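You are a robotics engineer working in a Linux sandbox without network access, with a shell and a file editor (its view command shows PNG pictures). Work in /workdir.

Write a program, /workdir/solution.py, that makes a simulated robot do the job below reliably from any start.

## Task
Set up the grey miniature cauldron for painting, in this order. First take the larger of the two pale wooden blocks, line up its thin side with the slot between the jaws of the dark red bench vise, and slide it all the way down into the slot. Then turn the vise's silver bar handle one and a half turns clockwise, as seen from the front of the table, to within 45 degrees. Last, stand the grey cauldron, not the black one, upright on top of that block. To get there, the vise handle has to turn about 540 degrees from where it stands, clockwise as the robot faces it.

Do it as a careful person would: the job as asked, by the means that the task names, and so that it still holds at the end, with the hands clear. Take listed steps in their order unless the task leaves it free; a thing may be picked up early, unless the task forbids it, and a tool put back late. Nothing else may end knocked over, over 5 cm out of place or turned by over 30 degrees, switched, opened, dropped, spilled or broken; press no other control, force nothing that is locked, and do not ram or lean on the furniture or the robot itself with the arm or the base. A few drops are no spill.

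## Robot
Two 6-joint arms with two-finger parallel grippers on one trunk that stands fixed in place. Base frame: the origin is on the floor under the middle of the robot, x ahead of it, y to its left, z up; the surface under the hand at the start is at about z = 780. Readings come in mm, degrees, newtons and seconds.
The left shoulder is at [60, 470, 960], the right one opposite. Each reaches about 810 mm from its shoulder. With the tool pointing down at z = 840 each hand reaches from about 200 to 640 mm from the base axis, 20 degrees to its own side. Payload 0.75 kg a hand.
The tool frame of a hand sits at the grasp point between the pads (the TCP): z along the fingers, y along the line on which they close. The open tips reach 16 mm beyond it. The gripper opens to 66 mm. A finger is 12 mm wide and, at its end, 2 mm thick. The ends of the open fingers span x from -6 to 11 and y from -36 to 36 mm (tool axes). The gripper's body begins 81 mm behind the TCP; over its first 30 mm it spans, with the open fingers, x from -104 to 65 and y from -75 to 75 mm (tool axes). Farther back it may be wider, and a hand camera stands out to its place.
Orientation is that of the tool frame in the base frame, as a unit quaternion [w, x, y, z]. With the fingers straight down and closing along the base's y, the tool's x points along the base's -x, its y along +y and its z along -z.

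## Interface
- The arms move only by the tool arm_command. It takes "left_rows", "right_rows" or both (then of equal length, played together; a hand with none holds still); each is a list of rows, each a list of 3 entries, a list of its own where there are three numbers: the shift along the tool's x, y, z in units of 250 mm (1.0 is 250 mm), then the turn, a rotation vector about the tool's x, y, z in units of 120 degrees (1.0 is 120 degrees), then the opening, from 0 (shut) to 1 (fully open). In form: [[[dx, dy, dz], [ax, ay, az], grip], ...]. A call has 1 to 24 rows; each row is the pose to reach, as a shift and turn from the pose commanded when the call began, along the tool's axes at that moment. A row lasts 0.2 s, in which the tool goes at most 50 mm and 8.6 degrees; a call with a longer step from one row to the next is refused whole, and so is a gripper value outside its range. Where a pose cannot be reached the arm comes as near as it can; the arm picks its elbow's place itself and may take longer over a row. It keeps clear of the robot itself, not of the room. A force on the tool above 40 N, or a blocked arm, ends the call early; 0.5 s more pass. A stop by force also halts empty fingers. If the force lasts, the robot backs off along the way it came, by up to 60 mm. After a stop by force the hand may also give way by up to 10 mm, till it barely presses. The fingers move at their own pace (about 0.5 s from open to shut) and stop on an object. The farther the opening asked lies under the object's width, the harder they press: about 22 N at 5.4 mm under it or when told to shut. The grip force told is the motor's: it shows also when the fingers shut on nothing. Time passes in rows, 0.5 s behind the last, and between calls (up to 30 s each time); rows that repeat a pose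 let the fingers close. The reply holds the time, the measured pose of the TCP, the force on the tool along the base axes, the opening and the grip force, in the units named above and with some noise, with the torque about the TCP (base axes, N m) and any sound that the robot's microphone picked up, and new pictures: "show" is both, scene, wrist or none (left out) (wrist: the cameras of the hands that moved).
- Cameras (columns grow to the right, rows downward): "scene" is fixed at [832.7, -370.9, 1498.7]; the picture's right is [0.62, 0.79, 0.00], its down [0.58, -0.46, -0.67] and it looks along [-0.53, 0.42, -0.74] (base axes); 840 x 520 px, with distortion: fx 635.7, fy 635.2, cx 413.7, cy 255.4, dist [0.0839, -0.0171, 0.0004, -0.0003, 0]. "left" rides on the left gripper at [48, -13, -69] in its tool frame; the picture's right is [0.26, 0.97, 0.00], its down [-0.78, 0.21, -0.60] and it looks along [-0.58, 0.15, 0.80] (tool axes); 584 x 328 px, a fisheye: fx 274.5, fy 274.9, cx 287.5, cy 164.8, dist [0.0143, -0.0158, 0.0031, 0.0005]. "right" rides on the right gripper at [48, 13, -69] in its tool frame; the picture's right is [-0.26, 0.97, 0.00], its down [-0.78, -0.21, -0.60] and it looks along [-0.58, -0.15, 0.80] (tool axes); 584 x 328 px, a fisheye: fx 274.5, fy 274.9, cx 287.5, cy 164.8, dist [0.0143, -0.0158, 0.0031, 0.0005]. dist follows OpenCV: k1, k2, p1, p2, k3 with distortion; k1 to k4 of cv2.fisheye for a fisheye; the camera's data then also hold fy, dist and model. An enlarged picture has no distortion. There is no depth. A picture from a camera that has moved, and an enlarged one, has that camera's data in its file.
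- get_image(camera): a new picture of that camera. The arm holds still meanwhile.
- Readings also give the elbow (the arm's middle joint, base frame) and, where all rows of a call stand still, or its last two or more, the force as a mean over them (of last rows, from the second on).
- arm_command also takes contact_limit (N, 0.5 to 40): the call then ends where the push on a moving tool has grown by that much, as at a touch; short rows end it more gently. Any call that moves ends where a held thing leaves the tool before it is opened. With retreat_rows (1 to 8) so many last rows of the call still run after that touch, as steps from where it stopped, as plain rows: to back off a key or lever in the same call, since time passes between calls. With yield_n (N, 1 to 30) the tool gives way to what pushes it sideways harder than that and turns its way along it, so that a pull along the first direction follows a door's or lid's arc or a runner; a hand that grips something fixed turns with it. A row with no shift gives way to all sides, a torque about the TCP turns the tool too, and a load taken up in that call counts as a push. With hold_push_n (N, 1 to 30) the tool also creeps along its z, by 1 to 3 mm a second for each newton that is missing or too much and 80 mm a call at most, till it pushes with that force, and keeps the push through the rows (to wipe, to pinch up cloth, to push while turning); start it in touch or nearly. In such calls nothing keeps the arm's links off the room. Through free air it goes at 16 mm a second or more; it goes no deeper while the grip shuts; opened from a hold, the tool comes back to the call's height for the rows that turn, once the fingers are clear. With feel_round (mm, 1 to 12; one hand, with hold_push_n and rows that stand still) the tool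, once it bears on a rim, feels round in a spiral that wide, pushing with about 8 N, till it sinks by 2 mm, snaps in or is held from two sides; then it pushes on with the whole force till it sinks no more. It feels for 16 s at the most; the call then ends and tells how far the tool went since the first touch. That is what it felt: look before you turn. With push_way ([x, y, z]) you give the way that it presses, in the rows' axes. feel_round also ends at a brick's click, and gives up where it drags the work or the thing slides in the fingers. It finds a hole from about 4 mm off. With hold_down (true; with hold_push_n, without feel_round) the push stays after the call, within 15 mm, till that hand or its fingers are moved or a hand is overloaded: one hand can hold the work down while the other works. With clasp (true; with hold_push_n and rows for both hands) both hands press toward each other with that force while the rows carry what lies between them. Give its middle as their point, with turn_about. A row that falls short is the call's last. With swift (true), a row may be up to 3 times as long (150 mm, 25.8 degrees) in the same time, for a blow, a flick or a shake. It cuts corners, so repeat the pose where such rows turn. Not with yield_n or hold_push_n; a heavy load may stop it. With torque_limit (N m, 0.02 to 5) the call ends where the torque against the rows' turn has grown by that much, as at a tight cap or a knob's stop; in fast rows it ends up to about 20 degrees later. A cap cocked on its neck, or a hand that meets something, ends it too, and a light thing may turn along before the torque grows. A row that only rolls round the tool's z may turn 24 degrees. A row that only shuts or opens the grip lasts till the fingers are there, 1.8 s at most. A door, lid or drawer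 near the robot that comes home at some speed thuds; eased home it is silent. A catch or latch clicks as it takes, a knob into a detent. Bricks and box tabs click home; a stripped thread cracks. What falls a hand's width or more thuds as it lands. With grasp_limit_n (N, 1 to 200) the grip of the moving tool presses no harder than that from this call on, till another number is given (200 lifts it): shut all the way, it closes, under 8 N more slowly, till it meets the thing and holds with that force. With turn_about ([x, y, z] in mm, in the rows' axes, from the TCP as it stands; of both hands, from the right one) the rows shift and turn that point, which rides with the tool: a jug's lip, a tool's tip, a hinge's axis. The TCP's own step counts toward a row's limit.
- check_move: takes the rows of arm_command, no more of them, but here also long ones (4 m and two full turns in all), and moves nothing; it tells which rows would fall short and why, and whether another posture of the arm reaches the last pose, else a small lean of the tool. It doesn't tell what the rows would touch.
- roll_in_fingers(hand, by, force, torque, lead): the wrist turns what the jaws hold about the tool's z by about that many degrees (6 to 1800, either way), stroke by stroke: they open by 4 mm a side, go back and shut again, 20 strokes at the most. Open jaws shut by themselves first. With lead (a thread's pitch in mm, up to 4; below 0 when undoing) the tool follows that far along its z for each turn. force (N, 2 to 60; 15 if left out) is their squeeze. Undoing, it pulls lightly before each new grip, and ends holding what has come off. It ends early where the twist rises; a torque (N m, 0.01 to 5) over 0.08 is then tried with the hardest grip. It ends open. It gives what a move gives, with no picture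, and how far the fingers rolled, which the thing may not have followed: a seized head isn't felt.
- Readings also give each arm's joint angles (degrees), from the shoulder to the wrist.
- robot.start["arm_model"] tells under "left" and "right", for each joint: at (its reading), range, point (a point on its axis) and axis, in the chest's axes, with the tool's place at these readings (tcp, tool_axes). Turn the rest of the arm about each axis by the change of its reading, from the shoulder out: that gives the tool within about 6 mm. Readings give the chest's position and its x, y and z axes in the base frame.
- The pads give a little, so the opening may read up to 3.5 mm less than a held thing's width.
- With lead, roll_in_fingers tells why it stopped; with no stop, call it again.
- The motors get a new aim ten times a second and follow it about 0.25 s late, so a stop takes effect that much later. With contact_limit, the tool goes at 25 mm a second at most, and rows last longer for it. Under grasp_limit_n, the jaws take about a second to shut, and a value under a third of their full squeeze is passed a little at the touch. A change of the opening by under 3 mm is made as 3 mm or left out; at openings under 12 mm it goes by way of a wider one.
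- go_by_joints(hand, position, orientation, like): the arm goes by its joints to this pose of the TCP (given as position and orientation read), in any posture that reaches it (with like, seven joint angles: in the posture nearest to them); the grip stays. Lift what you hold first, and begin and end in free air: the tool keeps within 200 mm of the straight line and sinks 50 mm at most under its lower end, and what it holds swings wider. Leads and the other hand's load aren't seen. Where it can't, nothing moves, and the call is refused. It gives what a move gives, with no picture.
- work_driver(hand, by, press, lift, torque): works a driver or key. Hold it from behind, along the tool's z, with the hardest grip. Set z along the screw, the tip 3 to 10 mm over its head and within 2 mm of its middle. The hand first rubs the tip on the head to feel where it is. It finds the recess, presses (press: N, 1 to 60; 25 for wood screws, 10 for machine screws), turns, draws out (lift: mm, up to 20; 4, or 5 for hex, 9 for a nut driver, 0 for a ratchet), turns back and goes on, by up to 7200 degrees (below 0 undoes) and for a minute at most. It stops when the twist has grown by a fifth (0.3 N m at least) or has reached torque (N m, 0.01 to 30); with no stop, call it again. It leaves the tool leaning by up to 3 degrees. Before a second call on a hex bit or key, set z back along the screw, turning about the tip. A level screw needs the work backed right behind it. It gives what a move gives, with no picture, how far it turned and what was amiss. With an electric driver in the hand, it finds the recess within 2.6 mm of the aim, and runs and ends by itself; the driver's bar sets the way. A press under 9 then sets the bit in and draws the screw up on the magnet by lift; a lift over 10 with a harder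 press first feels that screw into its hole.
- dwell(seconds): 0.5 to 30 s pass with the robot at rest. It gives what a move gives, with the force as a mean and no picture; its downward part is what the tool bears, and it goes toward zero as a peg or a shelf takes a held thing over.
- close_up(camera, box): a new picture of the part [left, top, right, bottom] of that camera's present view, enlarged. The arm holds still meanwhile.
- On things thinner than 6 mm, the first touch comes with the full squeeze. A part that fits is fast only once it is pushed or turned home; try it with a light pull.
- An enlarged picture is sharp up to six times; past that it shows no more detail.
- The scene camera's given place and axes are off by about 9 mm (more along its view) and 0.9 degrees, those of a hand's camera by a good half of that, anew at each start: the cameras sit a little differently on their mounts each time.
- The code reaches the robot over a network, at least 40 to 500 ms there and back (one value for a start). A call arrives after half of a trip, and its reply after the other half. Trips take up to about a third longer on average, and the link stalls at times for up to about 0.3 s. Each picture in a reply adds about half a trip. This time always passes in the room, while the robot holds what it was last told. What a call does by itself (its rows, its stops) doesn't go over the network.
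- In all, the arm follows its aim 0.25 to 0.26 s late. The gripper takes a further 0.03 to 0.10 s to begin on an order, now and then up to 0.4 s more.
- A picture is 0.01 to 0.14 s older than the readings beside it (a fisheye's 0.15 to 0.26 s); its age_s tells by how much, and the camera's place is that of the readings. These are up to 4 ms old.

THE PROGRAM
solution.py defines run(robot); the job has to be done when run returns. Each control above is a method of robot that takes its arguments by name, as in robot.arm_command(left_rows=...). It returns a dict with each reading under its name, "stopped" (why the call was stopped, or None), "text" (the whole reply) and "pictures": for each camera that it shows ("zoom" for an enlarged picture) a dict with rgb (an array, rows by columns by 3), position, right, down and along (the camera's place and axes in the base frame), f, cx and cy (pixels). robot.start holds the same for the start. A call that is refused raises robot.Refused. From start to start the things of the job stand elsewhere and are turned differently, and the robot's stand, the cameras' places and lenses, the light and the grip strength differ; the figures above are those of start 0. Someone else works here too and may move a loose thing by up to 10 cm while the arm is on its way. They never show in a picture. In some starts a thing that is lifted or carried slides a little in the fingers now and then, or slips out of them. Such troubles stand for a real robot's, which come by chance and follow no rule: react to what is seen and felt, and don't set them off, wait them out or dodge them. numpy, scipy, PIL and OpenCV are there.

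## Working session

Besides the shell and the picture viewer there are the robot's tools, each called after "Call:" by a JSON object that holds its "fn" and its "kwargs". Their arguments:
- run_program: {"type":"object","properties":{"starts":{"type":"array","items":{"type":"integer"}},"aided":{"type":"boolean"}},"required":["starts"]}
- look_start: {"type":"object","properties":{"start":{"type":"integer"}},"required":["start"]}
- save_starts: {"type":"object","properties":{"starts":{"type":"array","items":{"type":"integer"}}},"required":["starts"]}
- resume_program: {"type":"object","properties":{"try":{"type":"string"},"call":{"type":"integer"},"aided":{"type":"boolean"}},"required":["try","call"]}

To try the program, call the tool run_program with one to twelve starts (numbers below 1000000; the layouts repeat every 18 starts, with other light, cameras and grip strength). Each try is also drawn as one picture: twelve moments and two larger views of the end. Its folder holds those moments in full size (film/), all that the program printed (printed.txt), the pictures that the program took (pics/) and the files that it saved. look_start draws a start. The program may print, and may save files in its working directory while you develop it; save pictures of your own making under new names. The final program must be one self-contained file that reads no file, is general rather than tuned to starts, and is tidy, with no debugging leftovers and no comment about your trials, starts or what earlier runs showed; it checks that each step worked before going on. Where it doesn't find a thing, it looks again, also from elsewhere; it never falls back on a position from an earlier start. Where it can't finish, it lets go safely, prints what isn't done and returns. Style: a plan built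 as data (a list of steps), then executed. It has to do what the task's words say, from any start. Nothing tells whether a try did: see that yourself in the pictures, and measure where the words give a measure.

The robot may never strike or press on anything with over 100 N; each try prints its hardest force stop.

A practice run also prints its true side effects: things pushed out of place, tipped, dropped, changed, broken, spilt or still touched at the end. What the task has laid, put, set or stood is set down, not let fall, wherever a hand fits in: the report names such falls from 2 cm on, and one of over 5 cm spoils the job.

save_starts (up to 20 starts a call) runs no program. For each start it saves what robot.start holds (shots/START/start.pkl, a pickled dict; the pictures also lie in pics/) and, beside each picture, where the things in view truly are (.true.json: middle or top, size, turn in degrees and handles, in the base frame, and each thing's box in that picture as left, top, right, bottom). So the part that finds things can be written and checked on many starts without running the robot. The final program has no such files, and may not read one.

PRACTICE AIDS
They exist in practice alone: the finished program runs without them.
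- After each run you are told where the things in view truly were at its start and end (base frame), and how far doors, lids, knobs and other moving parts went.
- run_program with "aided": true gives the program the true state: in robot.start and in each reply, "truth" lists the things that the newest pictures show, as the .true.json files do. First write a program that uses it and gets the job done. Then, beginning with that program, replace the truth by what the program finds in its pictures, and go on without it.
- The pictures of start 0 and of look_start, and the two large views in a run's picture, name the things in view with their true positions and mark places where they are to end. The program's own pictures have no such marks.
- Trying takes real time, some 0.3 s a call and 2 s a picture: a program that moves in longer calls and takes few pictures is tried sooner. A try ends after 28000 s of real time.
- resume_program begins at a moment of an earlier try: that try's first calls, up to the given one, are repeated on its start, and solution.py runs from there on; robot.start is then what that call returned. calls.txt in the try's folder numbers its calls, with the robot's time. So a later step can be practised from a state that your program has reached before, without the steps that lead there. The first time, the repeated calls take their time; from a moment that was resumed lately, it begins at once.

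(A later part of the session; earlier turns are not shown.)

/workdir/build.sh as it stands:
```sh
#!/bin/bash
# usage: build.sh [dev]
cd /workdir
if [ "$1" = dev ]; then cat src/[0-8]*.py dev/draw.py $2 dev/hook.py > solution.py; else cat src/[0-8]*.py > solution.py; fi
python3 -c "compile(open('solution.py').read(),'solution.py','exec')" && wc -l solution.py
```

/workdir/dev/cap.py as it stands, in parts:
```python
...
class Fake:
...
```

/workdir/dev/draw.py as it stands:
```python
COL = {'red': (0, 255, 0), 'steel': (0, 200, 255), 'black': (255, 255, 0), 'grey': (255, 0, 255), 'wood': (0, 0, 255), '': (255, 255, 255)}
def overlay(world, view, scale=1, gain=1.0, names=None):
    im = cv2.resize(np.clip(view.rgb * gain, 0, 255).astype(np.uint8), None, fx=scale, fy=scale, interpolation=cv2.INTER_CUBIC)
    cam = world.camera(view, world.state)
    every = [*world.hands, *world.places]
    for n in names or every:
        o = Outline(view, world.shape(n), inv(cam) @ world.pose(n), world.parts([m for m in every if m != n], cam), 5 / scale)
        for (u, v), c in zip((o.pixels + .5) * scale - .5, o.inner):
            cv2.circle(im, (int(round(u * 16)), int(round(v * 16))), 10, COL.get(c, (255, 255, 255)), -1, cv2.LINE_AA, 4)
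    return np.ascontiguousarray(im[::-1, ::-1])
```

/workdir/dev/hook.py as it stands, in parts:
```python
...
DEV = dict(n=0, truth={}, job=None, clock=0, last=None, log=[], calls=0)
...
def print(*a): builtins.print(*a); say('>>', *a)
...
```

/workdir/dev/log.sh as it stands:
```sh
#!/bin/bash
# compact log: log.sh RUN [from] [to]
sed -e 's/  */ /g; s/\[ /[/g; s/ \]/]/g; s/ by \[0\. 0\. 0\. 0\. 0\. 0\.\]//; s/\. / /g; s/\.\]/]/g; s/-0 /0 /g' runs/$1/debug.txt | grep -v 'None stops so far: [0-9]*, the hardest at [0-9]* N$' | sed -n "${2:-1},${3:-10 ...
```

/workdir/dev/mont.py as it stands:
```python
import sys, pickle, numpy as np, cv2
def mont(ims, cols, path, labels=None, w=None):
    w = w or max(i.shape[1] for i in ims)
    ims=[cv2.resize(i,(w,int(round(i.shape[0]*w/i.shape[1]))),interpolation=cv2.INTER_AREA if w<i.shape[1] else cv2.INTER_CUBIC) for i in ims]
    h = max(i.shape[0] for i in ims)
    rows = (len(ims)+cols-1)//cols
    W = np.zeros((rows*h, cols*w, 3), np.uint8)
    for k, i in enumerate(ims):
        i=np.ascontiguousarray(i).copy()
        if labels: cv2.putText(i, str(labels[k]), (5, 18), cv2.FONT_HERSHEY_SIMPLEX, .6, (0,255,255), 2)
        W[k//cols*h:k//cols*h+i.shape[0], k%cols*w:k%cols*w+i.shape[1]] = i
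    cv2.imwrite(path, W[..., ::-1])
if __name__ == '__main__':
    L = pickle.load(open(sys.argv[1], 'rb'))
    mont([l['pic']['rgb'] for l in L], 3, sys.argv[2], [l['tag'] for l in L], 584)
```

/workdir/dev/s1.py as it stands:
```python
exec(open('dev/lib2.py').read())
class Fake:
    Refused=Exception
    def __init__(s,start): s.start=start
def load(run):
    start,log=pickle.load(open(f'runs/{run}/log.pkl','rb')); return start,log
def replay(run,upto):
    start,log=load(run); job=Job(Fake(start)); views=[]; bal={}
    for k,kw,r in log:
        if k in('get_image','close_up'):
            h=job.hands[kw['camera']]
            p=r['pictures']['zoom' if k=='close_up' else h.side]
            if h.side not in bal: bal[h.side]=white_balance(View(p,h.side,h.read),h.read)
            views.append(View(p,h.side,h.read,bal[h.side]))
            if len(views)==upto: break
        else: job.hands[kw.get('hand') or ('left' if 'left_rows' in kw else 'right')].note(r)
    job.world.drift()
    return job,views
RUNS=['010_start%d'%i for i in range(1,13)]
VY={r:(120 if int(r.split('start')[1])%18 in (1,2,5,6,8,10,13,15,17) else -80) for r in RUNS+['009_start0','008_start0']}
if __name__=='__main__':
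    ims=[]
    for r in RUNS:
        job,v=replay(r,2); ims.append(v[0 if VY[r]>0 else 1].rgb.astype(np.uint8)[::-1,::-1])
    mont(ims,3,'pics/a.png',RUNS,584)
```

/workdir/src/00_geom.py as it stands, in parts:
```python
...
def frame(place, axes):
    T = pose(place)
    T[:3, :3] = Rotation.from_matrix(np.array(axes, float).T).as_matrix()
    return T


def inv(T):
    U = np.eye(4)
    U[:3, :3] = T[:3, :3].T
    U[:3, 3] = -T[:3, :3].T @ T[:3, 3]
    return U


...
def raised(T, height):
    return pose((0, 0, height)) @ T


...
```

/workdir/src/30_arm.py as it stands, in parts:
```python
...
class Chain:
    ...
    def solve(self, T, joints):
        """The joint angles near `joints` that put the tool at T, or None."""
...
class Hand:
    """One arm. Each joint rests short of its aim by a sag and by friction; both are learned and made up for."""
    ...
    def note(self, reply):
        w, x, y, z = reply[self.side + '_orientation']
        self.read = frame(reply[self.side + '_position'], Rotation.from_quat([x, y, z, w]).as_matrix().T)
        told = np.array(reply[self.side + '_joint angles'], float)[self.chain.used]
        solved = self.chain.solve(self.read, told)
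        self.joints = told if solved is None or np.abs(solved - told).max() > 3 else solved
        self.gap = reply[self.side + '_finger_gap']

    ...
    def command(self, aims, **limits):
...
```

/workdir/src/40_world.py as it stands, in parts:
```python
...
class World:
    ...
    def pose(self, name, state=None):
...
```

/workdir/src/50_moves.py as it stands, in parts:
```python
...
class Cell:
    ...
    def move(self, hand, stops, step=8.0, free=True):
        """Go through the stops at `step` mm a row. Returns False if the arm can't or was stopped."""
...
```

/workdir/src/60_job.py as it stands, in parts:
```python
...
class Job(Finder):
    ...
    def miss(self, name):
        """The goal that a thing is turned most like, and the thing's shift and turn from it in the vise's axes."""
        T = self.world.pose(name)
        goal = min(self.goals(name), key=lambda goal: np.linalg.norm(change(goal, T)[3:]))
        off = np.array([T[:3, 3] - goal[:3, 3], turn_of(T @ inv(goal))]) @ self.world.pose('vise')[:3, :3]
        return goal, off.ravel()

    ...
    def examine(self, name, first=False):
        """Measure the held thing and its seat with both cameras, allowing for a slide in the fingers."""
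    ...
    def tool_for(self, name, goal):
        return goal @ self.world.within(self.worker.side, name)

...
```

```bash
cd /workdir; dev/log.sh 015_start20 214 272 | cut -c1-150; echo; dev/log.sh 015_start27 | grep -B12 -A8 '## TRUE' | cut -c1-150; python3 - <<'E'
import cv2,glob
print(sorted(glob.glob('runs/015_start20/film/*')))
E
```

```text
== end find True 
== take cauldron call 90
 ## TRUE cauldron moved [410 30 804] -> [380 110 804] yaw -14.0 tilt 0 call 91
 move l 18 to [419.1 65.4 869.4] off [2.1 0.8 0.1] q [34 34 89 57 51 -102] F [-14.8, 8.7, 2.8] gap 65.9 
 pic 36 left call 92 t 196.6
 vise None at [634 118.6 782.5] 0.2
 cauldron 0.01 at [-221.6 -89.2 23.8] [0.1 0.2 178.3] true [-251 -10 24] yaw -14.0 tilt 0
>> Setback in "stand the grey cauldron on the block": the cauldron is no longer where it was.
== let_go call 92
 grip l 66.0 -> 65.9 0.0 F [-12.4, 7.2, 3.6]
 move l 5 to [427.2 97 901.7] off [-1.6 2.2 -1.6] q [31 29 92 54 56 -101] F [14.1, -10.7, -6.2] gap 65.9 
== end let_go None 
 ## TRUE cauldron moved [380 110 804] -> [383 105 805] yaw 10.0 tilt 40 call 95
 move l 33 to [461.9 123.9 859.2] off [-0.6 0.4 -1.3] q [52 30 97 -55 40 93] F [-1.6, 2.4, 4.7] gap 65.9 
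 pic 37 left call 97 t 209.9
 vise 0.54 by [-0.6 0.5 -0.1 0 0 0.1] at [634 118.6 782.6] 0.2
 spin handle [171 0 0] None
 handle 0.68 by [0.1 0 0.1 -0.8 0 0] at [-118.6 0 44] [170.2 0 0] true 530.4
 move l 4 to [526.1 106.3 904.4] off [-2.4 0.2 0.6] q [47 35 77 -39 47 70] F [-13.4, 13.5, 0.1] gap 65.9 
 move r 15 to [558.4 -33.8 916] off [0.2 -1.6 -5.5] q [35 45 57 27 45 -42] F [-19.9, -12.7, -0.1] gap 65.9 
 pic 38 left call 100 t 217.7
 vise 0.62 by [0.7 0 0.9 -0.1 -0.1 0] at [633.9 118.6 782.5] 0.2
 pic 39 right call 101 t 217.7
 vise 0.51 by [0.1 0.1 0.1 0.1 -0.1 0.1] at [633.9 118.6 782.4] 0.2
 block 0.72 by [0.6 0.4 -0.1 0.2 0 -0.6] at [1.8 2.4 49] [0.1 0.1 0.5] true [1 1 50] yaw 1.0 tilt 0
 pic 40 left call 102 t 217.7
 block 0.70 by [0.2 -0.4 0.2 -0.2 0 -0] at [1.8 2.1 49.1] [0 0.1 0.5] true [1 1 50] yaw 1.0 tilt 0
== find cauldron call 102
 move r 15 to [347.2 -309.9 1008.8] off [1.3 2.4 3.8] q [30 -7 107 -1 76 31] F [11.8, 7.2, 1.2] gap 65.9 
 move l 9 to [332.6 5.9 957.4] off [1.2 0.4 0.3] q [62 36 57 -8 83 63] F [-11.3, 22.8, -5.5] gap 65.9 
 pic 41 left call 105 t 227.8
 vise 0.54 by [-0.9 -0.9 -1.1 -0.1 0.1 -0.1] at [633.9 118.6 782.5] 0.2
 move l 3 to [332.8 75 957] off [-1.1 -0.5 0.7] q [58 22 79 -7 74 60] F [11.4, -18.6, 1.8] gap 65.9 
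 pic 42 left call 107 t 232.0
 vise 0.56 by [0.5 -0.2 1.2 0 -0.1 -0.1] at [633.9 118.7 782.5] 0.2
 move l 5 to [331.8 184.7 957.3] off [2.4 2.3 2.3] q [49 5 104 -7 65 52] F [9.8, -12.9, 0.8] gap 65.9 
 pic 43 left call 109 t 236.6
 vise 0.62 by [0.5 0.7 0.4 0.1 -0.1 0] at [633.8 118.8 782.5] 0.2
 move l 10 to [297.3 -33.7 931.3] off [3.1 -1 1.2] q [73 39 60 -24 76 78] F [-6.3, 23.8, -3.2] gap 65.9 
 pic 44 left call 111 t 242.1
 vise 0.55 by [-1.7 0.6 -2.6 0 0.3 0.1] at [633.8 119 782.5] 0.1
 move l 12 to [441.6 204.3 958] off [-2.8 -1.5 2.3] q [37 17 87 -5 69 39] F [0.6, -0.8, -8.1] gap 65.9 
 pic 45 left call 113 t 247.9
 vise 0.59 by [1.8 1.3 0.9 0.1 -0.2 0] at [633.7 119.3 782.6] 0.1
 move l 10 to [378.4 -11.7 896.2] off [-2.5 -0.7 -2.8] q [68 40 70 -42 62 87] F [-7.1, 20.3, 0.3] gap 65.9 
 pic 46 left call 115 t 253.4
 vise 0.54 by [-0.8 -0.1 -1.7 -0.1 0.2 0] at [633.7 119.4 782.6] 0.1
 move l 12 to [525.1 216.3 932.2] off [0.8 -0.4 -3.5] q [33 24 85 -16 51 42] F [-14.5, 8.4, -2.4] gap 65.9 
 pic 47 left call 117 t 260.1
 vise 0.68 by [0.8 0.9 -0.4 0.2 -0.1 -0.1] at [633.6 119.5 782.5] 0.1
 cauldron 0.40 by [0.8 4.1 0.2 0 0 0.2] at [140.8 269.1 24.1] [0 0 0.2] true [-248 -15 25] yaw 10.0 tilt 40 trial
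 move l 10 to [498.8 -22.6 895.7] off [1.2 -0.7 -0.4] q [57 58 35 -35 68 66] F [-16.3, 28.3, -2.2] gap 65.9 
 pic 48 left call 119 t 265.9
 vise 0.62 by [-2.3 0.1 -0.4 -0.1 0.2 0.2] at [633.4 119.8 782.3] 0.1
 move l 16 to [331.4 314.1 957.4] off [-2.1 2.2 2.2] q [32 -11 123 -5 60 35] F [10.0, -8.3, -1.1] gap 65.9 
 pic 49 left call 121 t 273.6
 vise None at [633.4 119.8 782.3] 0.1
== end find False 
>> Setback in "stand the grey cauldron on the block": the cauldron is not to be seen.

 move r 4 to [352.6 -147.1 924.9] off [1 1.4 4.4] q [52 14 98 -11 60 54] F [7.6, 10.0, -4.3] gap 65.8 
 pic 24 right call 52 t 86.9
 vise 0.50 by [0.1 -0.7 0.3 0 0 -0.1] at [628.8 -78.9 780.2] -0.2
 pic 25 right call 53 t 86.9
 cauldron 0.68 by [1.4 0.6 0 0 0 3] at [-220.1 -89.1 23.8] [0 0.1 1.5] true [-221 -90 24] yaw 0.0 tilt 0
 spin cauldron [0 0 0] None
 cauldron 0.68 by [0 0 0 0 0 0.1] at [-220.1 -89.1 23.8] [0 0.1 1.6] true [-221 -90 24] yaw 0.0 tilt 0
== is_grey call 53
== end is_grey True 
== end inspect True 
== end find True 
== read_bar 0.0 call 53
 ## TRUE cauldron moved [410 -170 804] -> [359 -96 804] yaw -18.0 tilt 0 call 54
 move r 6 to [455.5 -69.5 863.9] off [-2.4 -1.4 -6.3] q [57 35 88 -55 43 91] F [-9.0, -13.9, 3.5] gap 65.8 
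 pic 26 right call 55 t 91.1
 vise 0.54 by [-0.8 0.6 -1.1 0 0.1 0.1] at [628.8 -79 780.3] -0.2
 spin handle [0 0 0] None
 handle 0.65 by [0.3 0 -0.2 -0.1 0 0] at [-123 0 44] [-0.1 0 0] true 0.0
== end read_bar True 0
== stroke call 55
 move r 2 to [481.6 -87.4 885.3] off [-0.8 1.4 -3.6] q [52 34 83 -41 45 74] F [-1.1, -0.9, -8.9] gap 0.0 
['runs/015_start20/film/00_0s.png', 'runs/015_start20/film/01_42s.png', 'runs/015_start20/film/02_73s.png', 'runs/015_start20/film/03_99s.png', 'runs/015_start20/film/04_125s.png', 'runs/015_start20/film/05_160s.png', 'runs/015_start20/film/06_218s.png', 'runs/015_start20/film/07_283s.png', 'runs/015_start20/film/08_354s.png', 'runs/015_start20/film/09_448s.png', 'runs/015_start20/film/10_597s.png', 'runs/015_start20/film/11_713s.png']
```

View /workdir/runs/015_start20/film.png

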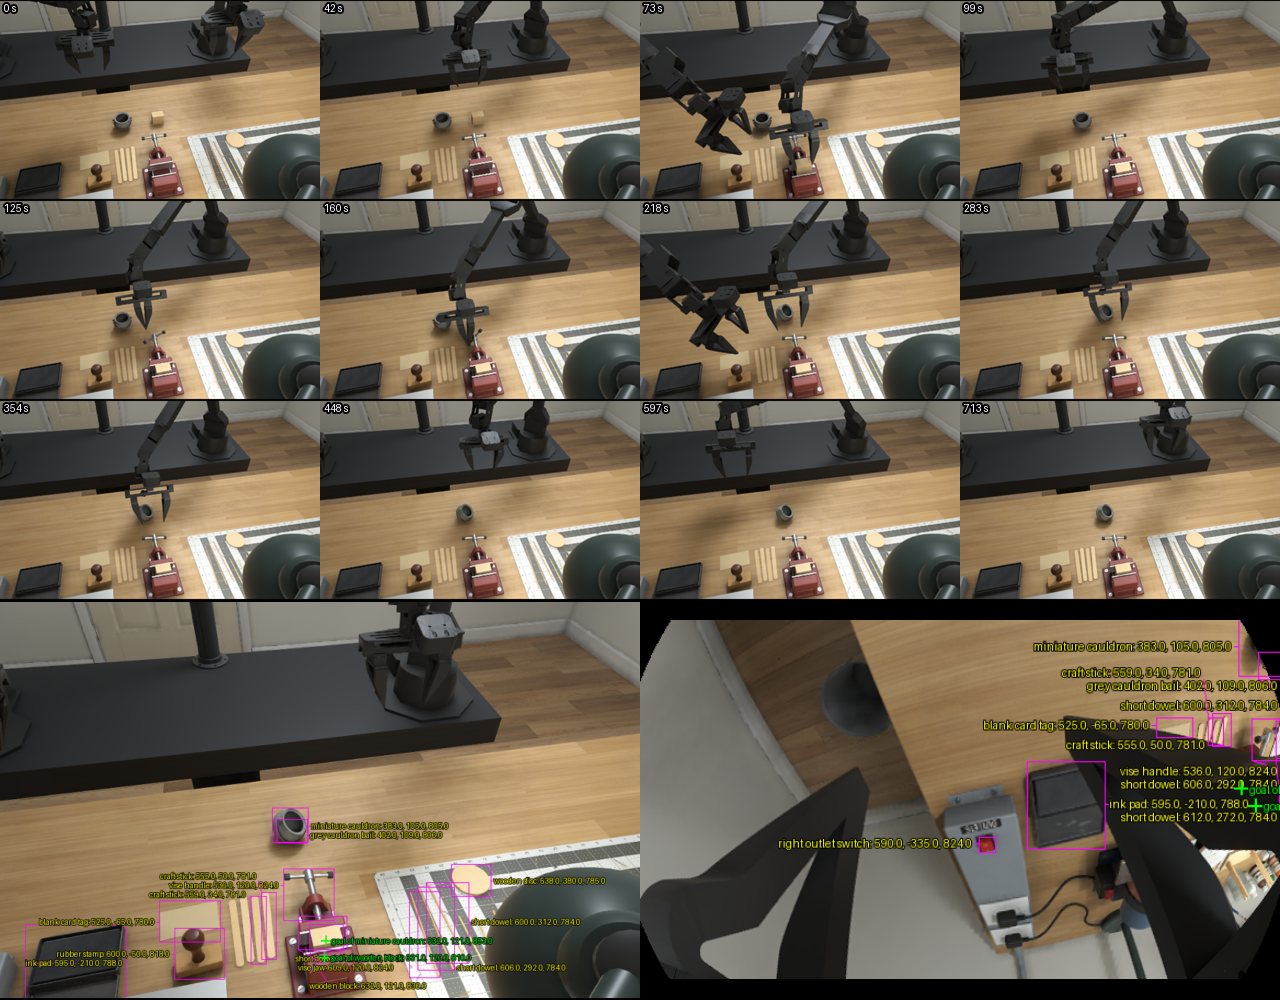

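```bash
cd /workdir; for r in runs/01[45]_start*; do r=${r#runs/}; echo "$r: $(dev/log.sh $r | awk '/== lay cauldron/{f=1} f' | grep -E 'end lower|end is_placed' | sed 's/== end //' | tr '\n' '|' | cut -c1-260)"; done; echo; dev/log.sh 015_start23 | awk '/== lay cauldron/{f=1} f' | grep -v -E 'vise |pic ' | cut -c1-150
```

```text
014_start1: lower True [1 0.7 0 0 -0.1 -0.2]|
014_start4: 
014_start5: lower False [1.8 -0.5 -0.4 0.2 -0.1 0.3]|lower False [2.9 -0.7 0.7 -0.2 -0.1 0.5]|lower True [1.4 -2 -0.3 -0.1 -0.3 -0.1]|
014_start7: lower False [-3.2 -2.7 2.5 -0.1 0.5 -0]|lower True [-0.6 -0.3 -0.1 0.2 -0.1 -0.2]|
015_start18: lower False [-1.9 -1.3 4 0 0.3 0.2]|lower False [-1.9 0.8 7.1 0.2 -0.2 0.3]|lower True [0.8 -1 -0.1 0.5 0 -0.5]|
015_start19: lower True [0.9 -0.4 -0.1 -0.2 0.2 -0.1]|
015_start20: 
015_start21: lower True [-0.2 0 0.9 0.2 -0.1 -0.1]|
015_start22: lower True [0.9 -0.4 0.2 0.3 -0.2 -0.2]|
015_start23: lower True [1.1 -0.8 -0.2 -0.1 0.1 0.2]|
015_start24: lower True [1.1 -0.9 -0.1 -0.1 -0.2 0.2]|
015_start26: lower True [1.2 -0.9 0.9 0 -0.1 0.1]|
015_start27: lower False [-1.5 0.6 4.3 0.2 0 0.2]|lower False [-2.1 2.3 7.6 0.2 -0.2 0.1]|lower False [-2.6 2.1 0 0.1 0.1 0.4]|lower True [-0.7 0.6 0.2 0.4 0.1 0.1]|
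015_start4: lower True [-0.8 0.9 0.2 0.3 0.1 0.2]|

== lay cauldron call 101
 move r 15 to [558.5 -33 917.5] off [-2.2 0.6 -7.2] q [36 45 57 27 45 -44] F [-20.8, -13.0, 0.3] gap 65.9 
 move l 20 to [634.2 121.6 932.8] off [-0.5 1.1 -2.3] q [29 41 65 16 31 -20] F [3.2, -2.4, 6.1] gap 47.8 
 cauldron 0.62 by [0 0.1 0 0.1 0.3 0.1] at [6 0.1 115.2] [0.2 1.1 60.4] true [5 -1 116] yaw 61.0 tilt 1
 block 0.51 by [-0.1 0.1 0.1 0.1 0 0] at [1.6 -1 49.3] [-0.3 0.7 0.4] true [1 -1 50] yaw 1.0 tilt 0
 cauldron 0.45 by [0 0.5 -0.1 -0.1 -0.2 -0.3] at [5.1 -0.8 114.9] [0.2 1.1 60.1] true [5 -1 115] yaw 61.0 tilt 1
 spin cauldron [0 0 0] None
 cauldron 0.45 by [0.1 0 0 0 0 -0.3] at [5.1 -0.8 114.9] [0.2 1.1 59.7] true [5 -1 115] yaw 61.0 tilt 1
== lower cauldron call 105
 move l 2 to [635.1 122.4 923.1] off [-0.2 -0.1 -0.2] q [29 41 65 16 29 -20] F [1.8, 1.1, 4.1] gap 47.8 
 cauldron 0.61 by [0.1 0 -0.1 0.1 0.1 0.2] at [6.3 -1.7 107.3] [-0.1 0.7 60.3] true [6 -2 108] yaw 62.0 tilt 0
 block 0.46 by [0 0.1 0 0 0 -0] at [1.7 -0.9 49.3] [-0.3 0.7 0.4] true [1 -1 50] yaw 1.0 tilt 0
 cauldron 0.44 by [0.1 0.1 0 0 -0.1 0.1] at [6.4 -1.7 107.4] [-0.1 0.6 60.4] true [6 -2 108] yaw 62.0 tilt 0
 move l 3 to [635 122.6 915.1] off [0 -1.6 0.5] q [29 42 66 16 28 -20] F [3.2, -1.6, 6.9] gap 47.8 
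 cauldron 0.59 by [0 0 -0.1 0 0 0.1] at [6.7 -2.9 100.2] [-0.1 0.6 60.6] true [7 -3 101] yaw 62.0 tilt 0
 block 0.28 at [1.7 -0.9 49.3] [-0.3 0.7 0.4] true [1 -1 50] yaw 1.0 tilt 0
 cauldron 0.44 by [0.1 0.1 -0.2 0 0 -0.1] at [6.6 -2.9 100.1] [-0.1 0.6 60.6] true [6 -3 101] yaw 62.0 tilt 0
 move l 3 to [635.2 122.8 908.2] off [0.2 -0.2 0.5] q [29 42 66 16 27 -20] F [3.8, -1.7, 4.8] gap 47.8 
 cauldron 0.57 by [0 0 0.2 -0.1 0 0.1] at [7 -1.4 93.1] [-0.1 0.5 60.6] true [7 -2 94] yaw 62.0 tilt 0
 block 0.29 at [1.7 -0.9 49.3] [-0.3 0.6 0.4] true [1 -1 50] yaw 1.0 tilt 0
 cauldron 0.40 by [0.2 0 -0.1 0 0.1 0] at [6.9 -1.5 93.1] [-0.2 0.6 60.7] true [7 -1 94] yaw 62.0 tilt 0
== end lower True [1.1 -0.8 -0.2 -0.1 0.1 0.2]
== release cauldron call 114
 grip l 61.8 -> 61.8 0.1 F [4.6, -3.7, 4.9]
 move l 6 to [607.8 146 941.8] off [1 0.9 -1.2] q [28 33 77 18 26 -23] F [21.2, -12.2, -2.2] gap 61.8 
== end release None 
== end lay None 
 move l 8 to [556.2 98.3 977.3] off [0 -0.6 1] q [42 44 42 -17 74 45] F [-22.7, 20.9, -6.9] gap 65.9 
 cauldron 0.54 by [1 0.1 -0.2 0 0.2 -0.1] at [7.3 -0.5 92.9] [-0.3 0.7 60.5] true [7 -2 94] yaw 62.0 tilt 0
 cauldron 0.63 by [-0.5 0.2 -0.2 -0.3 -0.4 -0.1] at [7 -0.8 92.9] [-0.4 0.4 60.5] true [7 -2 94] yaw 62.0 tilt 0
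 move l 12 to [351 306 1008.5] off [-1 0.9 6.3] q [31 -9 109 -2 73 33] F [11.3, -8.9, 0.6] gap 65.9 
 move r 15 to [348.5 -312.4 1011.2] off [0.1 1.3 3.2] q [30 -8 108 -2 75 30] F [12.2, 8.2, 2.0] gap 65.9 
>> Done The handle has turned 527 degrees.
>> END 236.0 calls 122 cpu 53.6
```

```bash
cd /workdir; for s in 27 18; do dev/log.sh 015_start$s | awk '/== lay cauldron/{f=1} f' | awk '/== release/{exit} {print}' | grep -v -E 'vise |pic |block |spin' | awk '/ cauldron 0/{last=$0; next} {if(last!="") print last; last=""; print}' | sed -E 's/by \[[^]]*\] //; s/ yaw.*//; s/ gap.*//' | cut -c1-120; done
```

```text
== lay cauldron call 101
 move l 14 to [558.4 71.7 919.3] off [-0.4 1.3 -5.1] q [32 39 68 32 41 -49] F [-19.6, 11.4, 0.0]
 move r 14 to [621.1 -74.3 930.2] off [0.4 -1.6 -4] q [34 44 59 6 31 -12] F [-22.5, -14.4, -2.0]
 cauldron 0.47 at [-1.8 0.1 114.6] [-0.2 0.2 -61.4] true [-2 0 115]
== lower cauldron call 105
 move r 3 to [627.6 -74.7 918.7] off [-0.2 -1.1 -3.3] q [34 46 58 8 31 -15] F [-23.0, -13.5, -0.7]
 cauldron 0.48 at [3.9 0.8 104.2] [-0.2 0.6 -60.2] true [4 1 105]
 move r 2 to [627.4 -74.7 910.8] off [-0.6 0.4 -1.6] q [34 46 59 9 30 -17] F [2.8, 0.7, 5.9]
 cauldron 0.49 at [3.3 2.5 97.6] [0.3 0.4 -59.8] true [3 3 98]
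== end lower False [-1.5 0.6 4.3 0.2 0 0.2]
 move r 3 to [626.2 -74.3 928.7] off [-1.1 0.8 -8.7] q [34 46 57 8 32 -16] F [-1.8, -1.8, -9.7]
 move r 1 to [627.8 -74.8 928.8] off [0.8 -0.8 -3.2] q [34 46 56 7 33 -14] F [-1.5, 1.0, -6.8]
 cauldron 0.50 at [5.1 0.6 114.2] [-0.2 0.4 -60.8] true [5 1 115]
== lower cauldron call 115
 move r 2 to [627.5 -75.1 918.6] off [1.5 -2.4 0.8] q [33 46 58 9 31 -17] F [6.4, 4.6, 5.5]
 cauldron 0.49 at [5.6 -1.1 107.7] [0.1 0.1 -60.3] true [5 -1 108]
 move r 3 to [627.6 -74.8 910.9] off [-1.3 2.3 1.6] q [34 46 58 9 30 -17] F [5.5, 2.1, 6.3]
 cauldron 0.48 at [2.8 4.2 100.9] [0.4 0.2 -59.8] true [3 4 101]
== end lower False [-2.1 2.3 7.6 0.2 -0.2 0.1]
 move r 3 to [625.5 -72.9 928.8] off [-1 0.8 -7.1] q [34 46 57 9 33 -16] F [-1.6, -2.1, -8.8]
 move r 1 to [627.8 -75.1 928.8] off [-0.4 -0.9 -4.7] q [33 46 56 9 33 -16] F [1.6, 1.8, -7.9]
 cauldron 0.50 at [3.5 0.7 113.1] [-0.4 0.6 -60.1] true [3 1 114]
== lower cauldron call 125
 move r 2 to [627.7 -75.1 918.3] off [1.1 -1 2.2] q [33 46 57 9 32 -17] F [-0.9, -0.3, 5.4]
 cauldron 0.48 at [5.2 0.6 108.7] [0 0.3 -60.4] true [5 1 109]
 move r 3 to [627.7 -75.1 910.7] off [1.3 -0.4 2.5] q [33 46 58 9 30 -17] F [4.8, 2.5, 5.8]
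 cauldron 0.47 at [5.6 0.8 101.5] [0.2 0 -59.9] true [5 1 102]
 move r 3 to [627.6 -74.8 903.7] off [-1.7 1.8 0.9] q [34 47 58 10 29 -18] F [-6.8, -5.1, 3.7]
 cauldron 0.45 at [2.3 3.9 93.2] [0.1 0.4 -59.5] true [2 4 94]
== end lower False [-2.6 2.1 0 0.1 0.1 0.4]
 move r 4 to [625.5 -73.4 928.6] off [-2 2.2 -6.6] q [34 46 57 10 32 -18] F [-2.1, -1.0, -9.4]
 move r 1 to [628.1 -75.4 928.6] off [-2.3 1.9 -3.3] q [34 46 56 10 33 -18] F [-3.1, -1.2, -8.3]
 cauldron 0.44 at [1.8 3.3 114.2] [-0.3 0.5 -57.6] true [2 3 115]
== lower cauldron call 138
 move r 2 to [627.7 -74.8 918.5] off [0.3 0.9 1.1] q [34 46 57 7 31 -13] F [5.4, 2.4, 6.1]
 cauldron 0.48 at [4.5 2.5 107.8] [0 0.1 -60.3] true [4 3 108]
 move r 3 to [627.8 -74.9 910.9] off [-0.4 -0.3 0.8] q [34 46 59 8 29 -15] F [2.1, 2.1, 5.5]
 cauldron 0.47 at [4.1 1.3 99.6] [0.3 0.3 -60.3] true [4 1 100]
 move r 2 to [627.8 -74.8 904] off [-0.1 0.4 0.9] q [34 47 59 9 29 -17] F [-17.4, -9.7, 1.4]
 cauldron 0.46 at [4.2 2.4 93.4] [0.4 0.6 -59.8] true [4 2 94]
== end lower True [-0.7 0.6 0.2 0.4 0.1 0.1]
== lay cauldron call 104
 move l 14 to [559.1 71.6 917.8] off [-1.2 0.1 -3.9] q [32 40 67 33 42 -50] F [-15.0, 9.2, 1.2]
 move r 14 to [632.3 -81.9 922.5] off [0 0.7 -2.8] q [33 48 52 7 38 -17] F [-21.8, -15.8, -1.8]
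 cauldron 0.40 at [2.2 1.4 114.9] [0.1 0.1 -67.3] true [3 2 115]
== lower cauldron call 108
 move r 2 to [632.1 -81.8 912.1] off [-0.2 -0.2 -2.1] q [31 49 51 16 40 -30] F [-24.1, -13.6, -0.9]
 cauldron 0.42 at [2.4 -0.4 105.5] [-0.2 0.4 -60.6] true [3 0 106]
 move r 2 to [632.3 -81.5 904] off [-0.9 -1 -1.7] q [31 49 52 16 39 -31] F [-2.8, 0.2, 2.9]
 cauldron 0.44 at [1.9 -0.9 97.5] [-0.2 0.3 -60.2] true [2 -1 98]
== end lower False [-1.9 -1.3 4 0 0.3 0.2]
 move r 3 to [630.6 -83.1 922.3] off [0.6 -1.7 -9.4] q [31 49 50 15 42 -30] F [-1.8, -0.3, -8.6]
 move r 1 to [632.4 -81.8 922.2] off [-1.2 -0.7 -6] q [31 49 50 15 42 -30] F [-2.1, -2.6, -6.5]
 move r 1 to [632.4 -81.8 922.2] off [0.3 0.2 -1.9] q [31 49 49 15 42 -30] F [-1.9, -1.1, -6.5]
 cauldron 0.44 at [3.3 0.3 116.3] [-0.1 0 -60.6] true [3 1 117]
== lower cauldron call 119
 move r 3 to [632.3 -81.6 911.9] off [1.2 0.8 5.5] q [31 49 50 16 41 -31] F [1.1, -0.3, 3.7]
 cauldron 0.48 at [4.3 0.8 112.6] [0.5 -0.1 -60.2] true [4 1 113]
 move r 4 to [632.2 -81.6 904.2] off [-0.7 1.1 1.4] q [31 49 52 17 39 -32] F [4.6, 0.7, 5.7]
 cauldron 0.44 at [2.2 1.3 100.6] [0.3 0 -60] true [2 1 101]
== end lower False [-1.9 0.8 7.1 0.2 -0.2 0.3]
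 move r 3 to [630.6 -80.9 922.2] off [-0.7 -0.8 -7.4] q [31 49 51 16 40 -31] F [3.7, 1.7, -6.7]
 move r 1 to [632.6 -81.7 922.3] off [0.5 -3 -2.3] q [31 49 50 15 42 -30] F [-17.6, -9.9, -1.4]
 cauldron 0.42 at [3.5 -3 115.3] [-0.2 -0.1 -57.9] true [4 -3 116]
== lower cauldron call 129
 move r 3 to [632.5 -81.6 912.4] off [-1 -1 -0.9] q [32 49 51 12 40 -25] F [-3.3, -4.0, 4.6]
 cauldron 0.42 at [2 -0.6 106.7] [-0.3 0.3 -60.3] true [2 -1 107]
 move r 2 to [632.5 -81.7 904.1] off [-0.1 2 1.5] q [32 49 52 13 38 -26] F [4.2, 2.3, 5.0]
 cauldron 0.41 at [3.2 2.2 100.8] [0.4 -0.2 -60.1] true [3 2 101]
 move r 3 to [632.5 -81.6 897.4] off [1.6 -0.7 0.9] q [32 50 52 13 37 -26] F [-15.4, -9.2, 1.4]
 cauldron 0.40 at [4.9 -0.5 93.4] [0.4 0.3 -60.8] true [5 0 94]
== end lower True [0.8 -1 -0.1 0.5 0 -0.5]
```

```bash
cd /workdir; cat dev/lib2.py; cat dev/cap.py; cat > dev/j1.py <<'E'
exec(open('dev/s1.py').read().split("RUNS=")[0])
run,side,a,b=sys.argv[1],sys.argv[2],int(sys.argv[3]),int(sys.argv[4])
start,log=load(run); h=Hand(Fake(start),side); aim=h.read
np.set_printoptions(precision=2,suppress=True,linewidth=200,formatter={'float':lambda x:'%5.2f'%x})
qa0=qr0=None
for i,(k,kw,r) in enumerate(log,1):
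    if k=='go_by_joints' and kw['hand']==side:
        w,x,y,z=kw['orientation']; aim=frame(kw['position'],Rotation.from_quat([x,y,z,w]).as_matrix().T)
    if k=='arm_command' and side+'_rows' in kw:
        row=kw[side+'_rows'][-1]; aim=aim@pose(np.array(row[0])*250,np.array(row[1])*120); h.note(r)
        qa=h.chain.solve(aim,h.joints)
        if a<=i<=b: print(i,'dq',h.joints-qr0,'lag',h.joints-qa)
        qa0,qr0=qa,h.joints
E
python3 dev/j1.py 015_start27 right 102 150; echo; python3 dev/j1.py 015_start23 left 102 114
```

```text
import sys, pickle, time, glob
sys.path.insert(0,'dev')
for f in sorted(glob.glob('src/[0-8]*.py')): exec(compile(open(f).read(),f,'exec'))
from mont import mont
np.set_printoptions(linewidth=200, suppress=True, precision=2)
exec(open('dev/draw.py').read())
# replay a run with its own code; keep (camera pose, thing poses, picture) for every picture
import sys, os, pickle, io, contextlib
run=sys.argv[1]
src=open(f'runs/{run}/solution.py').read()
start,log=pickle.load(open(f'runs/{run}/log.pkl','rb'))
os.chdir('tmp')
exec(src)
class Fake:
    Refused=KeyError
    def __init__(s): s.start=start; s.i=0
    def __getattr__(s,k):
        def f(**kw):
            name,_,r=log[s.i]; s.i+=1; assert name==k,(name,k,s.i); return r
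        return f
KEPT={}
_flush=flush
def flush():
    if DEV['last']:
        view,n,_=DEV['last']; w=DEV['job'].world
        KEPT[n]=dict(picture=view.data,rgb=view.rgb,cam=w.camera(view,w.state),poses={k:w.pose(k) for k in [*w.hands,*w.places]},gaps={k:h.gap for k,h in w.hands.items()},carrier=view.carrier,truth=dict(DEV['truth']))
        DEV['last']=None
with contextlib.redirect_stdout(io.StringIO()):
    try: globals()['run'](Fake())
    except Exception as e: print(e,file=sys.stderr)
pickle.dump(KEPT,open(f'{sys.argv[1]}.kept','wb')); print(len(KEPT))
103 dq [-7.77 24.06 -59.08 -71.96  6.14 98.16] lag [ 0.25  0.48  0.80 -0.33 -0.00  0.01]
106 dq [-0.65  2.04 -1.80  2.51  0.20 -3.27] lag [ 0.21  0.54  1.04 -0.37 -0.13  0.20]
109 dq [ 0.02  0.30  0.89  1.21 -1.56 -1.45] lag [-0.23  0.51  0.31  0.62  0.15 -0.76]
112 dq [ 0.19 -0.56 -1.44 -1.08  2.70  1.19] lag [-0.09  3.09  1.04  0.17 -0.18 -0.50]
113 dq [-0.18 -0.04 -0.89 -0.93  0.59  1.26] lag [ 0.16  2.76  0.76 -0.10  0.03  0.15]
116 dq [-0.31 -0.04  1.53  1.46 -1.87 -2.32] lag [-0.06  0.50  0.39  0.11  0.00 -0.44]
119 dq [ 0.44  0.53  0.44  0.52 -1.07 -0.37] lag [-0.14  0.42  0.35  0.01 -0.03 -0.12]
122 dq [ 0.12 -0.46 -1.37 -0.76  2.67  0.96] lag [-0.11  3.21  0.63  0.02  0.27 -0.12]
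123 dq [-0.42 -0.08 -0.33  0.00  0.44  0.03] lag [ 0.05  2.82  1.02  0.20  0.00 -0.16]
126 dq [-0.07  0.21  0.59  0.35 -1.35 -0.66] lag [-0.03  0.55  0.06 -0.08  0.44 -0.00]
129 dq [ 0.03  0.46  0.69  0.38 -1.37 -0.88] lag [-0.01  0.50 -0.13 -0.58  0.42  0.32]
132 dq [ 0.22  0.42  0.77  0.95 -0.84 -0.90] lag [-0.16  0.41 -0.02  0.01  0.59 -0.32]
135 dq [ 0.21 -1.22 -1.23 -0.62  2.63  0.77] lag [-0.12  3.04  1.20  0.28 -0.48 -0.48]
136 dq [-0.28  0.04 -0.80 -0.12  0.92  0.08] lag [ 0.09  2.86  0.81  0.53  0.30 -0.78]
139 dq [ 0.39  0.25  0.99 -2.94 -2.29  4.04] lag [-0.15  0.64 -0.16  0.15  0.39 -0.44]
142 dq [-0.17  0.20  1.19  1.04 -1.37 -1.12] lag [ 0.16  0.41  0.20 -0.53  0.17  0.40]
145 dq [-0.16  0.69 -0.02  1.59 -0.42 -1.96] lag [ 0.06  0.46  0.81  0.38  0.38 -0.56]
148 dq [-0.00 -0.01  0.05 -0.36 -0.45  0.67] lag [ 0.06  0.45  0.86  0.02 -0.07  0.11]
149 dq [-0.50 -10.23 12.43  1.71 -2.09 -1.99] lag [ 0.20  2.74  0.45 -0.22 -0.20  0.15]

103 dq [-9.89  3.63 -22.50 -40.07 -15.30 77.53] lag [ 0.04  0.51 -0.07 -0.02  0.49 -0.19]
106 dq [ 0.13  0.50  0.84 -0.09 -1.98  0.09] lag [-0.36  0.50 -0.05  0.88  0.47 -0.97]
109 dq [ 0.18  0.60  0.39 -0.04 -1.13  0.07] lag [-0.19  0.60 -0.35  0.01  0.55  0.05]
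112 dq [-0.15  0.46  0.44  0.48 -0.65 -0.74] lag [ 0.12  0.65 -0.62 -0.20  0.97  0.33]
```

```bash
cd /workdir; sed -i "s/if a<=i<=b: print(i,'dq',h.joints-qr0,'lag',h.joints-qa)/told=np.array(r[side+'_joint angles'])[h.chain.used]\n        if a<=i<=b: print(i,'dqa',qa-qa0,'lag',told-qa,'solved-told',h.joints-told)/" dev/j1.py; python3 dev/j1.py 015_start27 right 102 150; echo; python3 dev/j1.py 015_start23 left 102 114; python3 - <<'E'
import pickle
s,log=pickle.load(open('/workdir/runs/015_start23/log.pkl','rb'))
for k,kw,r in log[105:109]: print(k,r.get('left_position'),r.get('left_orientation'),r.get('left_joint angles'), list(r.keys())[:3] if k!='arm_command' else '')
E
```

```text
103 dqa [-8.00 25.59 -58.94 -72.28  5.77 98.59] lag [ 0.22  0.43  0.88 -0.36  0.04  0.09] solved-told [ 0.03  0.05 -0.08  0.04 -0.04 -0.08]
106 dqa [-0.61  1.98 -2.04  2.55  0.34 -3.45] lag [ 0.22  0.55  0.92 -0.51  0.01  0.35] solved-told [-0.01 -0.01  0.12  0.15 -0.14 -0.15]
109 dqa [ 0.46  0.33  1.62  0.23 -1.84 -0.49] lag [-0.24  0.43  0.50  0.56  0.05 -0.66] solved-told [ 0.00  0.09 -0.19  0.06  0.10 -0.10]
112 dqa [ 0.04 -3.14 -2.17 -0.63  3.03  0.92] lag [-0.08  3.07  1.07  0.09 -0.18 -0.39] solved-told [-0.01  0.02 -0.04  0.08  0.00 -0.11]
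113 dqa [-0.43  0.29 -0.62 -0.66  0.38  0.62] lag [ 0.15  2.77  0.79  0.04  0.04 -0.00] solved-told [ 0.01 -0.02 -0.03 -0.14 -0.01  0.15]
116 dqa [-0.09  2.22  1.90  1.25 -1.84 -1.72] lag [-0.06  0.46  0.39 -0.01  0.08 -0.38] solved-told [ 0.00  0.04  0.00  0.12 -0.08 -0.06]
119 dqa [ 0.51  0.61  0.47  0.61 -1.04 -0.69] lag [-0.17  0.34  0.42 -0.12 -0.08 -0.09] solved-told [ 0.04  0.07 -0.06  0.13  0.05 -0.03]
122 dqa [ 0.10 -3.25 -1.64 -0.77  2.37  0.96] lag [-0.17  3.20  0.66  0.05  0.25 -0.15] solved-told [ 0.06  0.01 -0.03 -0.03  0.02  0.03]
123 dqa [-0.57  0.30 -0.72 -0.18  0.71  0.06] lag [ 0.01  2.79  0.98  0.33  0.14 -0.32] solved-told [ 0.04  0.03  0.04 -0.13 -0.14  0.16]
126 dqa [ 0.00  2.48  1.55  0.63 -1.79 -0.81] lag [-0.10  0.61  0.03  0.10  0.43 -0.20] solved-told [ 0.07 -0.06  0.03 -0.18  0.01  0.20]
129 dqa [ 0.01  0.51  0.88  0.89 -1.35 -1.21] lag [-0.01  0.40 -0.05 -0.58  0.38  0.30] solved-told [-0.00  0.10 -0.08  0.00  0.03  0.02]
132 dqa [ 0.36  0.51  0.67  0.36 -1.02 -0.26] lag [-0.17  0.39 -0.02 -0.15  0.60 -0.04] solved-told [ 0.01  0.02 -0.00  0.16 -0.01 -0.28]
135 dqa [ 0.17 -3.85 -2.45 -0.89  3.70  0.93] lag [-0.04  3.04  1.13  0.04 -0.30 -0.27] solved-told [-0.08  0.00  0.07  0.24 -0.18 -0.21]
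136 dqa [-0.50  0.22 -0.41 -0.37  0.13  0.38] lag [ 0.15  2.82  0.94  0.31  0.16 -0.55] solved-told [-0.06  0.04 -0.13  0.21  0.14 -0.23]
139 dqa [ 0.64  2.47  1.96 -2.56 -2.39  3.70] lag [-0.19  0.65 -0.12  0.07  0.45 -0.35] solved-told [ 0.03 -0.01 -0.04  0.08 -0.06 -0.09]
142 dqa [-0.49  0.43  0.83  1.72 -1.15 -1.95] lag [ 0.20  0.42  0.25 -0.75  0.10  0.61] solved-told [-0.04 -0.00 -0.04  0.21  0.07 -0.21]
145 dqa [-0.06  0.64 -0.63  0.67 -0.63 -1.00] lag [ 0.06  0.48  0.87  0.38  0.33 -0.50] solved-told [ 0.00 -0.01 -0.06  0.00  0.05 -0.06]
148 dqa [ 0.00  0.00 -0.00 -0.00  0.00  0.00] lag [ 0.06  0.48  0.77 -0.02 -0.07  0.10] solved-told [ 0.00 -0.02  0.09  0.04 -0.00  0.00]
149 dqa [-0.64 -12.52 12.84  1.95 -1.97 -2.03] lag [ 0.20  2.69  0.43  0.03 -0.10 -0.06] solved-told [-0.00  0.04  0.02 -0.25 -0.09  0.21]

103 dqa [-10.08  5.98 -21.49 -40.21 -16.37 77.78] lag [-0.01  0.47 -0.00  0.16  0.35 -0.41] solved-told [ 0.05  0.04 -0.06 -0.18  0.14  0.22]
106 dqa [ 0.54  0.51  0.83 -0.98 -1.96  0.87] lag [-0.35  0.46 -0.03  0.74  0.51 -0.88] solved-told [-0.01  0.04 -0.02  0.13 -0.04 -0.09]
109 dqa [ 0.00  0.49  0.69  0.83 -1.21 -0.95] lag [-0.16  0.67 -0.52 -0.09  0.72  0.07] solved-told [-0.03 -0.07  0.17  0.09 -0.17 -0.02]
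112 dqa [-0.46  0.40  0.71  0.69 -1.07 -1.02] lag [ 0.11  0.66 -0.63 -0.28  0.99  0.38] solved-told [ 0.02 -0.01  0.01  0.07 -0.02 -0.06]
arm_command [634.9, 122.3, 922.9] [0.366, 0.296, 0.871, -0.139] [28.9, 41.1, 0.0, 65.4, 15.9, 28.9, -19.5] 
get_image None None None ['stopped', 'text', 'taken']
close_up None None None ['stopped', 'text', '2.92 times; it has an f, cx and cy of its own']
arm_command [635.0, 121.0, 915.6] [0.367, 0.295, 0.871, -0.138] [29.1, 41.8, 0.0, 65.6, 15.9, 27.9, -19.5] 
```

```bash
cd /workdir; cat > dev/x2.py <<'E'
REPLAY = ('015_start27', 108)
_lower = Job.lower
def lower(self, name, slack):
    if name == 'block': return _lower(self, name, slack)
    hand = self.worker
    self.move(hand, [self.tool_for(name, raised(self.miss(name)[0], 14))], 4); self.examine(name)
    np.set_printoptions(precision=2)
    for target in (0, 2, 0, -2, 0):
        for k in range(10):
            off = self.miss(name)[1]
            builtins.print('T', target, k, off[:3], off[3:].round(1))
            e = target - off[0]
            if abs(e) < .35: break
            hand.command([pose((np.clip(e, -1.5, 1.5), -np.clip(off[1], -2, 2) * .3, 0)) @ hand.aim] * 2)
        self.examine(name); builtins.print('seen', self.miss(name)[1][:3])
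    for k in range(4):
        hand.command([pose((0, 0, -2.5)) @ hand.aim] * 2); builtins.print('down', self.miss(name)[1][:3])
    raise SystemExit
Job.lower = lower
E
./build.sh dev dev/x2.py
```

```text
1378 solution.py
```

Call:
{"fn": "resume_program", "kwargs": {"try": "015_start27", "call": 108, "aided": true}}

```text
start 27: the program ran to its end; ended at 259 s after 32 calls; force stops 0; side effects: cauldron grey is still touched; cauldron grey does not stay where it was left; picture: runs/016_start27/film.png
truly, at the start (base frame, mm): wooden block middle [410.0, -50.0, 800.0], turned -90.0 degrees; vise jaws top [631.0, -80.0, 810.0], turned -90.0 degrees; vise handle middle [531.0, -80.0, 824.0], turned to 0.0 degrees (shut -1440.0, open 3720.0); miniature cauldron middle [410.0, -170.0, 804.0], turned -90.0 degrees; wooden disc middle [538.0, 180.0, 785.0], turned -90.0 degrees; short dowel middle [600.0, 112.0, 784.0], turned 2.0 degrees; grey cauldron bail middle [428.0, -170.0, 813.0], turned to -115.0 degrees (shut -115.0, open 115.0); short dowel middle [606.0, 92.0, 784.0], turned -1.0 degrees; short dowel middle [612.0, 72.0, 784.0], turned -4.0 degrees; vise jaw middle [605.0, -80.0, 824.0], slid to 0.0 (shut 31.0, open -12.0); craft stick middle [555.0, -150.0, 781.0], turned -2.0 degrees; craft stick middle [559.0, -166.0, 781.0], turned -1.0 degrees; craft stick middle [555.0, -182.0, 781.0], turned 1.0 degrees; blank card tag middle [525.0, -265.0, 780.0], turned -87.0 degrees; craft stick middle [559.0, -198.0, 781.0], turned 2.0 degrees; bamboo skewer middle [725.0, 136.0, 784.0], turned 1.0 degrees
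truly, at the end (base frame, mm): wooden block middle [632.0, -78.0, 830.0], turned -90.0 degrees; vise jaws top [631.0, -80.0, 810.0], turned -90.0 degrees; vise handle middle [536.0, -80.0, 824.0], turned to 548.4 degrees (shut -1440.0, open 3720.0); miniature cauldron middle [638.0, -76.0, 881.0], turned -149.0 degrees; grey cauldron bail middle [647.0, -91.0, 890.0], turned to -115.0 degrees (shut -115.0, open 115.0); vise jaw middle [610.0, -80.0, 824.0], slid to 4.6 (shut 31.0, open -12.0); short dowel middle [606.0, 92.0, 784.0], turned -1.0 degrees; short dowel middle [612.0, 72.0, 784.0], turned -4.0 degrees; short dowel middle [600.0, 112.0, 784.0], turned 2.0 degrees; wooden disc middle [538.0, 180.0, 785.0], turned -90.0 degrees; craft stick middle [555.0, -150.0, 781.0], turned -2.0 degrees; craft stick middle [559.0, -166.0, 781.0], turned -1.0 degrees; craft stick middle [555.0, -182.0, 781.0], turned 1.0 degrees; craft stick middle [559.0, -198.0, 781.0], turned 2.0 degrees; rubber stamp middle [600.0, -250.0, 818.0], turned -85.0 degrees; turntable plate middle [820.0, -80.0, 811.0], turned to -0.0 degrees (shut 0.0, open 360.0)
truly, parts that move: vise handle turns from -1440 (shut) to 3720 (open) degrees: 0 at the start, 0 to 548.4 on the way, 548.4 at the end; grey cauldron bail turns from -115 (shut) to 115 (open) degrees: -115 at the start, -115 to -115 on the way, -115 at the end; vise jaw slides from 31 (shut) to -12 (open) mm: 0 at the start, 0 to 4.6 on the way, 4.6 at the end; turntable plate turns from 0 (shut) to 360 (open) degrees: -0 at the start, -0 to -0 on the way, -0 at the end; sanding disc turns from 0 (shut) to 360 (open) degrees: 0 at the start, 0 to 0 on the way, 0 at the end
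T 0 0 [-0.95 -1.11 10.85] [-0.1  0.4 -0.2]
T 0 1 [ 1.92 -1.16  9.03] [-0.   0.5 -0.3]
T 0 2 [ 1.92 -1.17  8.93] [-0.   0.5 -0.3]
T 0 3 [ 0.98 -1.17  6.89] [-0.2  0.6 -0.3]
T 0 4 [-0.24 -1.1   5.49] [-0.3  0.7 -0.2]
seen [-0.9  -1.39  5.28]
T 2 0 [-0.9  -1.39  5.28] [-0.2  0.8 -0.3]
T 2 1 [-0.56 -1.05  5.09] [-0.2  0.8 -0.3]
T 2 2 [ 0.46 -0.42  7.8 ] [-0.1  0.5 -0.3]
T 2 3 [ 1.18  0.08 10.12] [ 0.   0.5 -0.3]
T 2 4 [ 2.41  0.81 12.13] [ 0.1  0.2 -0.3]
T 2 5 [ 2.6   0.61 12.13] [ 0.1  0.2 -0.3]
T 2 6 [ 2.61  0.61 12.03] [ 0.1  0.2 -0.3]
T 2 7 [ 2.54  0.61 11.83] [ 0.1  0.3 -0.2]
T 2 8 [ 2.25  0.19 10.73] [ 0.   0.5 -0.3]
seen [ 1.12 -0.35  9.17]
T 0 0 [ 1.12 -0.35  9.17] [-0.1  0.6 -0.4]
T 0 1 [ 1.82 -0.31  8.44] [-0.1  0.6 -0.4]
T 0 2 [-0.   -1.34  4.32] [-0.4  1.  -0.4]
seen [-0.48 -1.52  4.35]
T -2 0 [-0.48 -1.52  4.35] [-0.3  0.9 -0.6]
T -2 1 [-1.66 -0.65  1.91] [-0.4  1.  -0.5]
seen [-2.8  -0.39  1.68]
T 0 0 [-2.8  -0.39  1.68] [-0.4  1.  -0.5]
T 0 1 [-1.94 -0.52  1.39] [-0.4  1.  -0.5]
T 0 2 [-1.67 -0.38  2.05] [-0.4  0.9 -0.7]
T 0 3 [0.29 1.17 7.89] [-0.2  0.6 -0.6]
seen [-0.21  1.09  8.02]
down [1.02 0.97 8.5 ]
down [1.51 1.08 8.51]
down [1.92 1.66 6.7 ]
down [3.21 1.88 7.19]
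END 259.2 calls 140 cpu 64.3
```

```bash
cd /workdir; cat > dev/x2.py <<'E'
REPLAY = ('015_start27', 108)
_lower = Job.lower
def inch(self, swing=0, drop=0):
    waist = pose(self.chain.points[0])
    return self.command([raised(waist @ pose(turn=Z*swing) @ inv(waist) @ self.aim, -drop)] * 2)
def lower(self, name, slack):
    if name == 'block': return _lower(self, name, slack)
    hand = self.worker
    np.set_printoptions(precision=2)
    for target in (0, 1.5, -1.5, 0):
        self.move(hand, [self.tool_for(name, raised(self.miss(name)[0], 26))], 8, free=False)
        self.move(hand, [self.tool_for(name, raised(self.miss(name)[0], 12))], 4); self.examine(name)
        looked = True; text = 'T %s:' % target
        for k in range(20):
            off = self.miss(name)[1]
            text += ' (%.1f %.1f %.1f)' % tuple(off[:3])
            e = target - off[0]
            lever = np.radians(np.cross(Z, self.world.pose(name)[:3, 3] - hand.chain.points[0]))[0]
            if abs(e) > .6: inch(hand, swing=np.clip(e / lever, -.25, .25)); looked = False; text += 's'
            elif off[2] > 1: inch(hand, drop=min(off[2] + .5, 4)); looked = False; text += 'd'
            elif not looked: self.examine(name); looked = True; text += 'L'
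            else: break
        builtins.print(text, DEV['truth']['miniature cauldron']['centre'])
    raise SystemExit
Job.lower = lower
E
./build.sh dev dev/x2.py
```

```text
1384 solution.py
```

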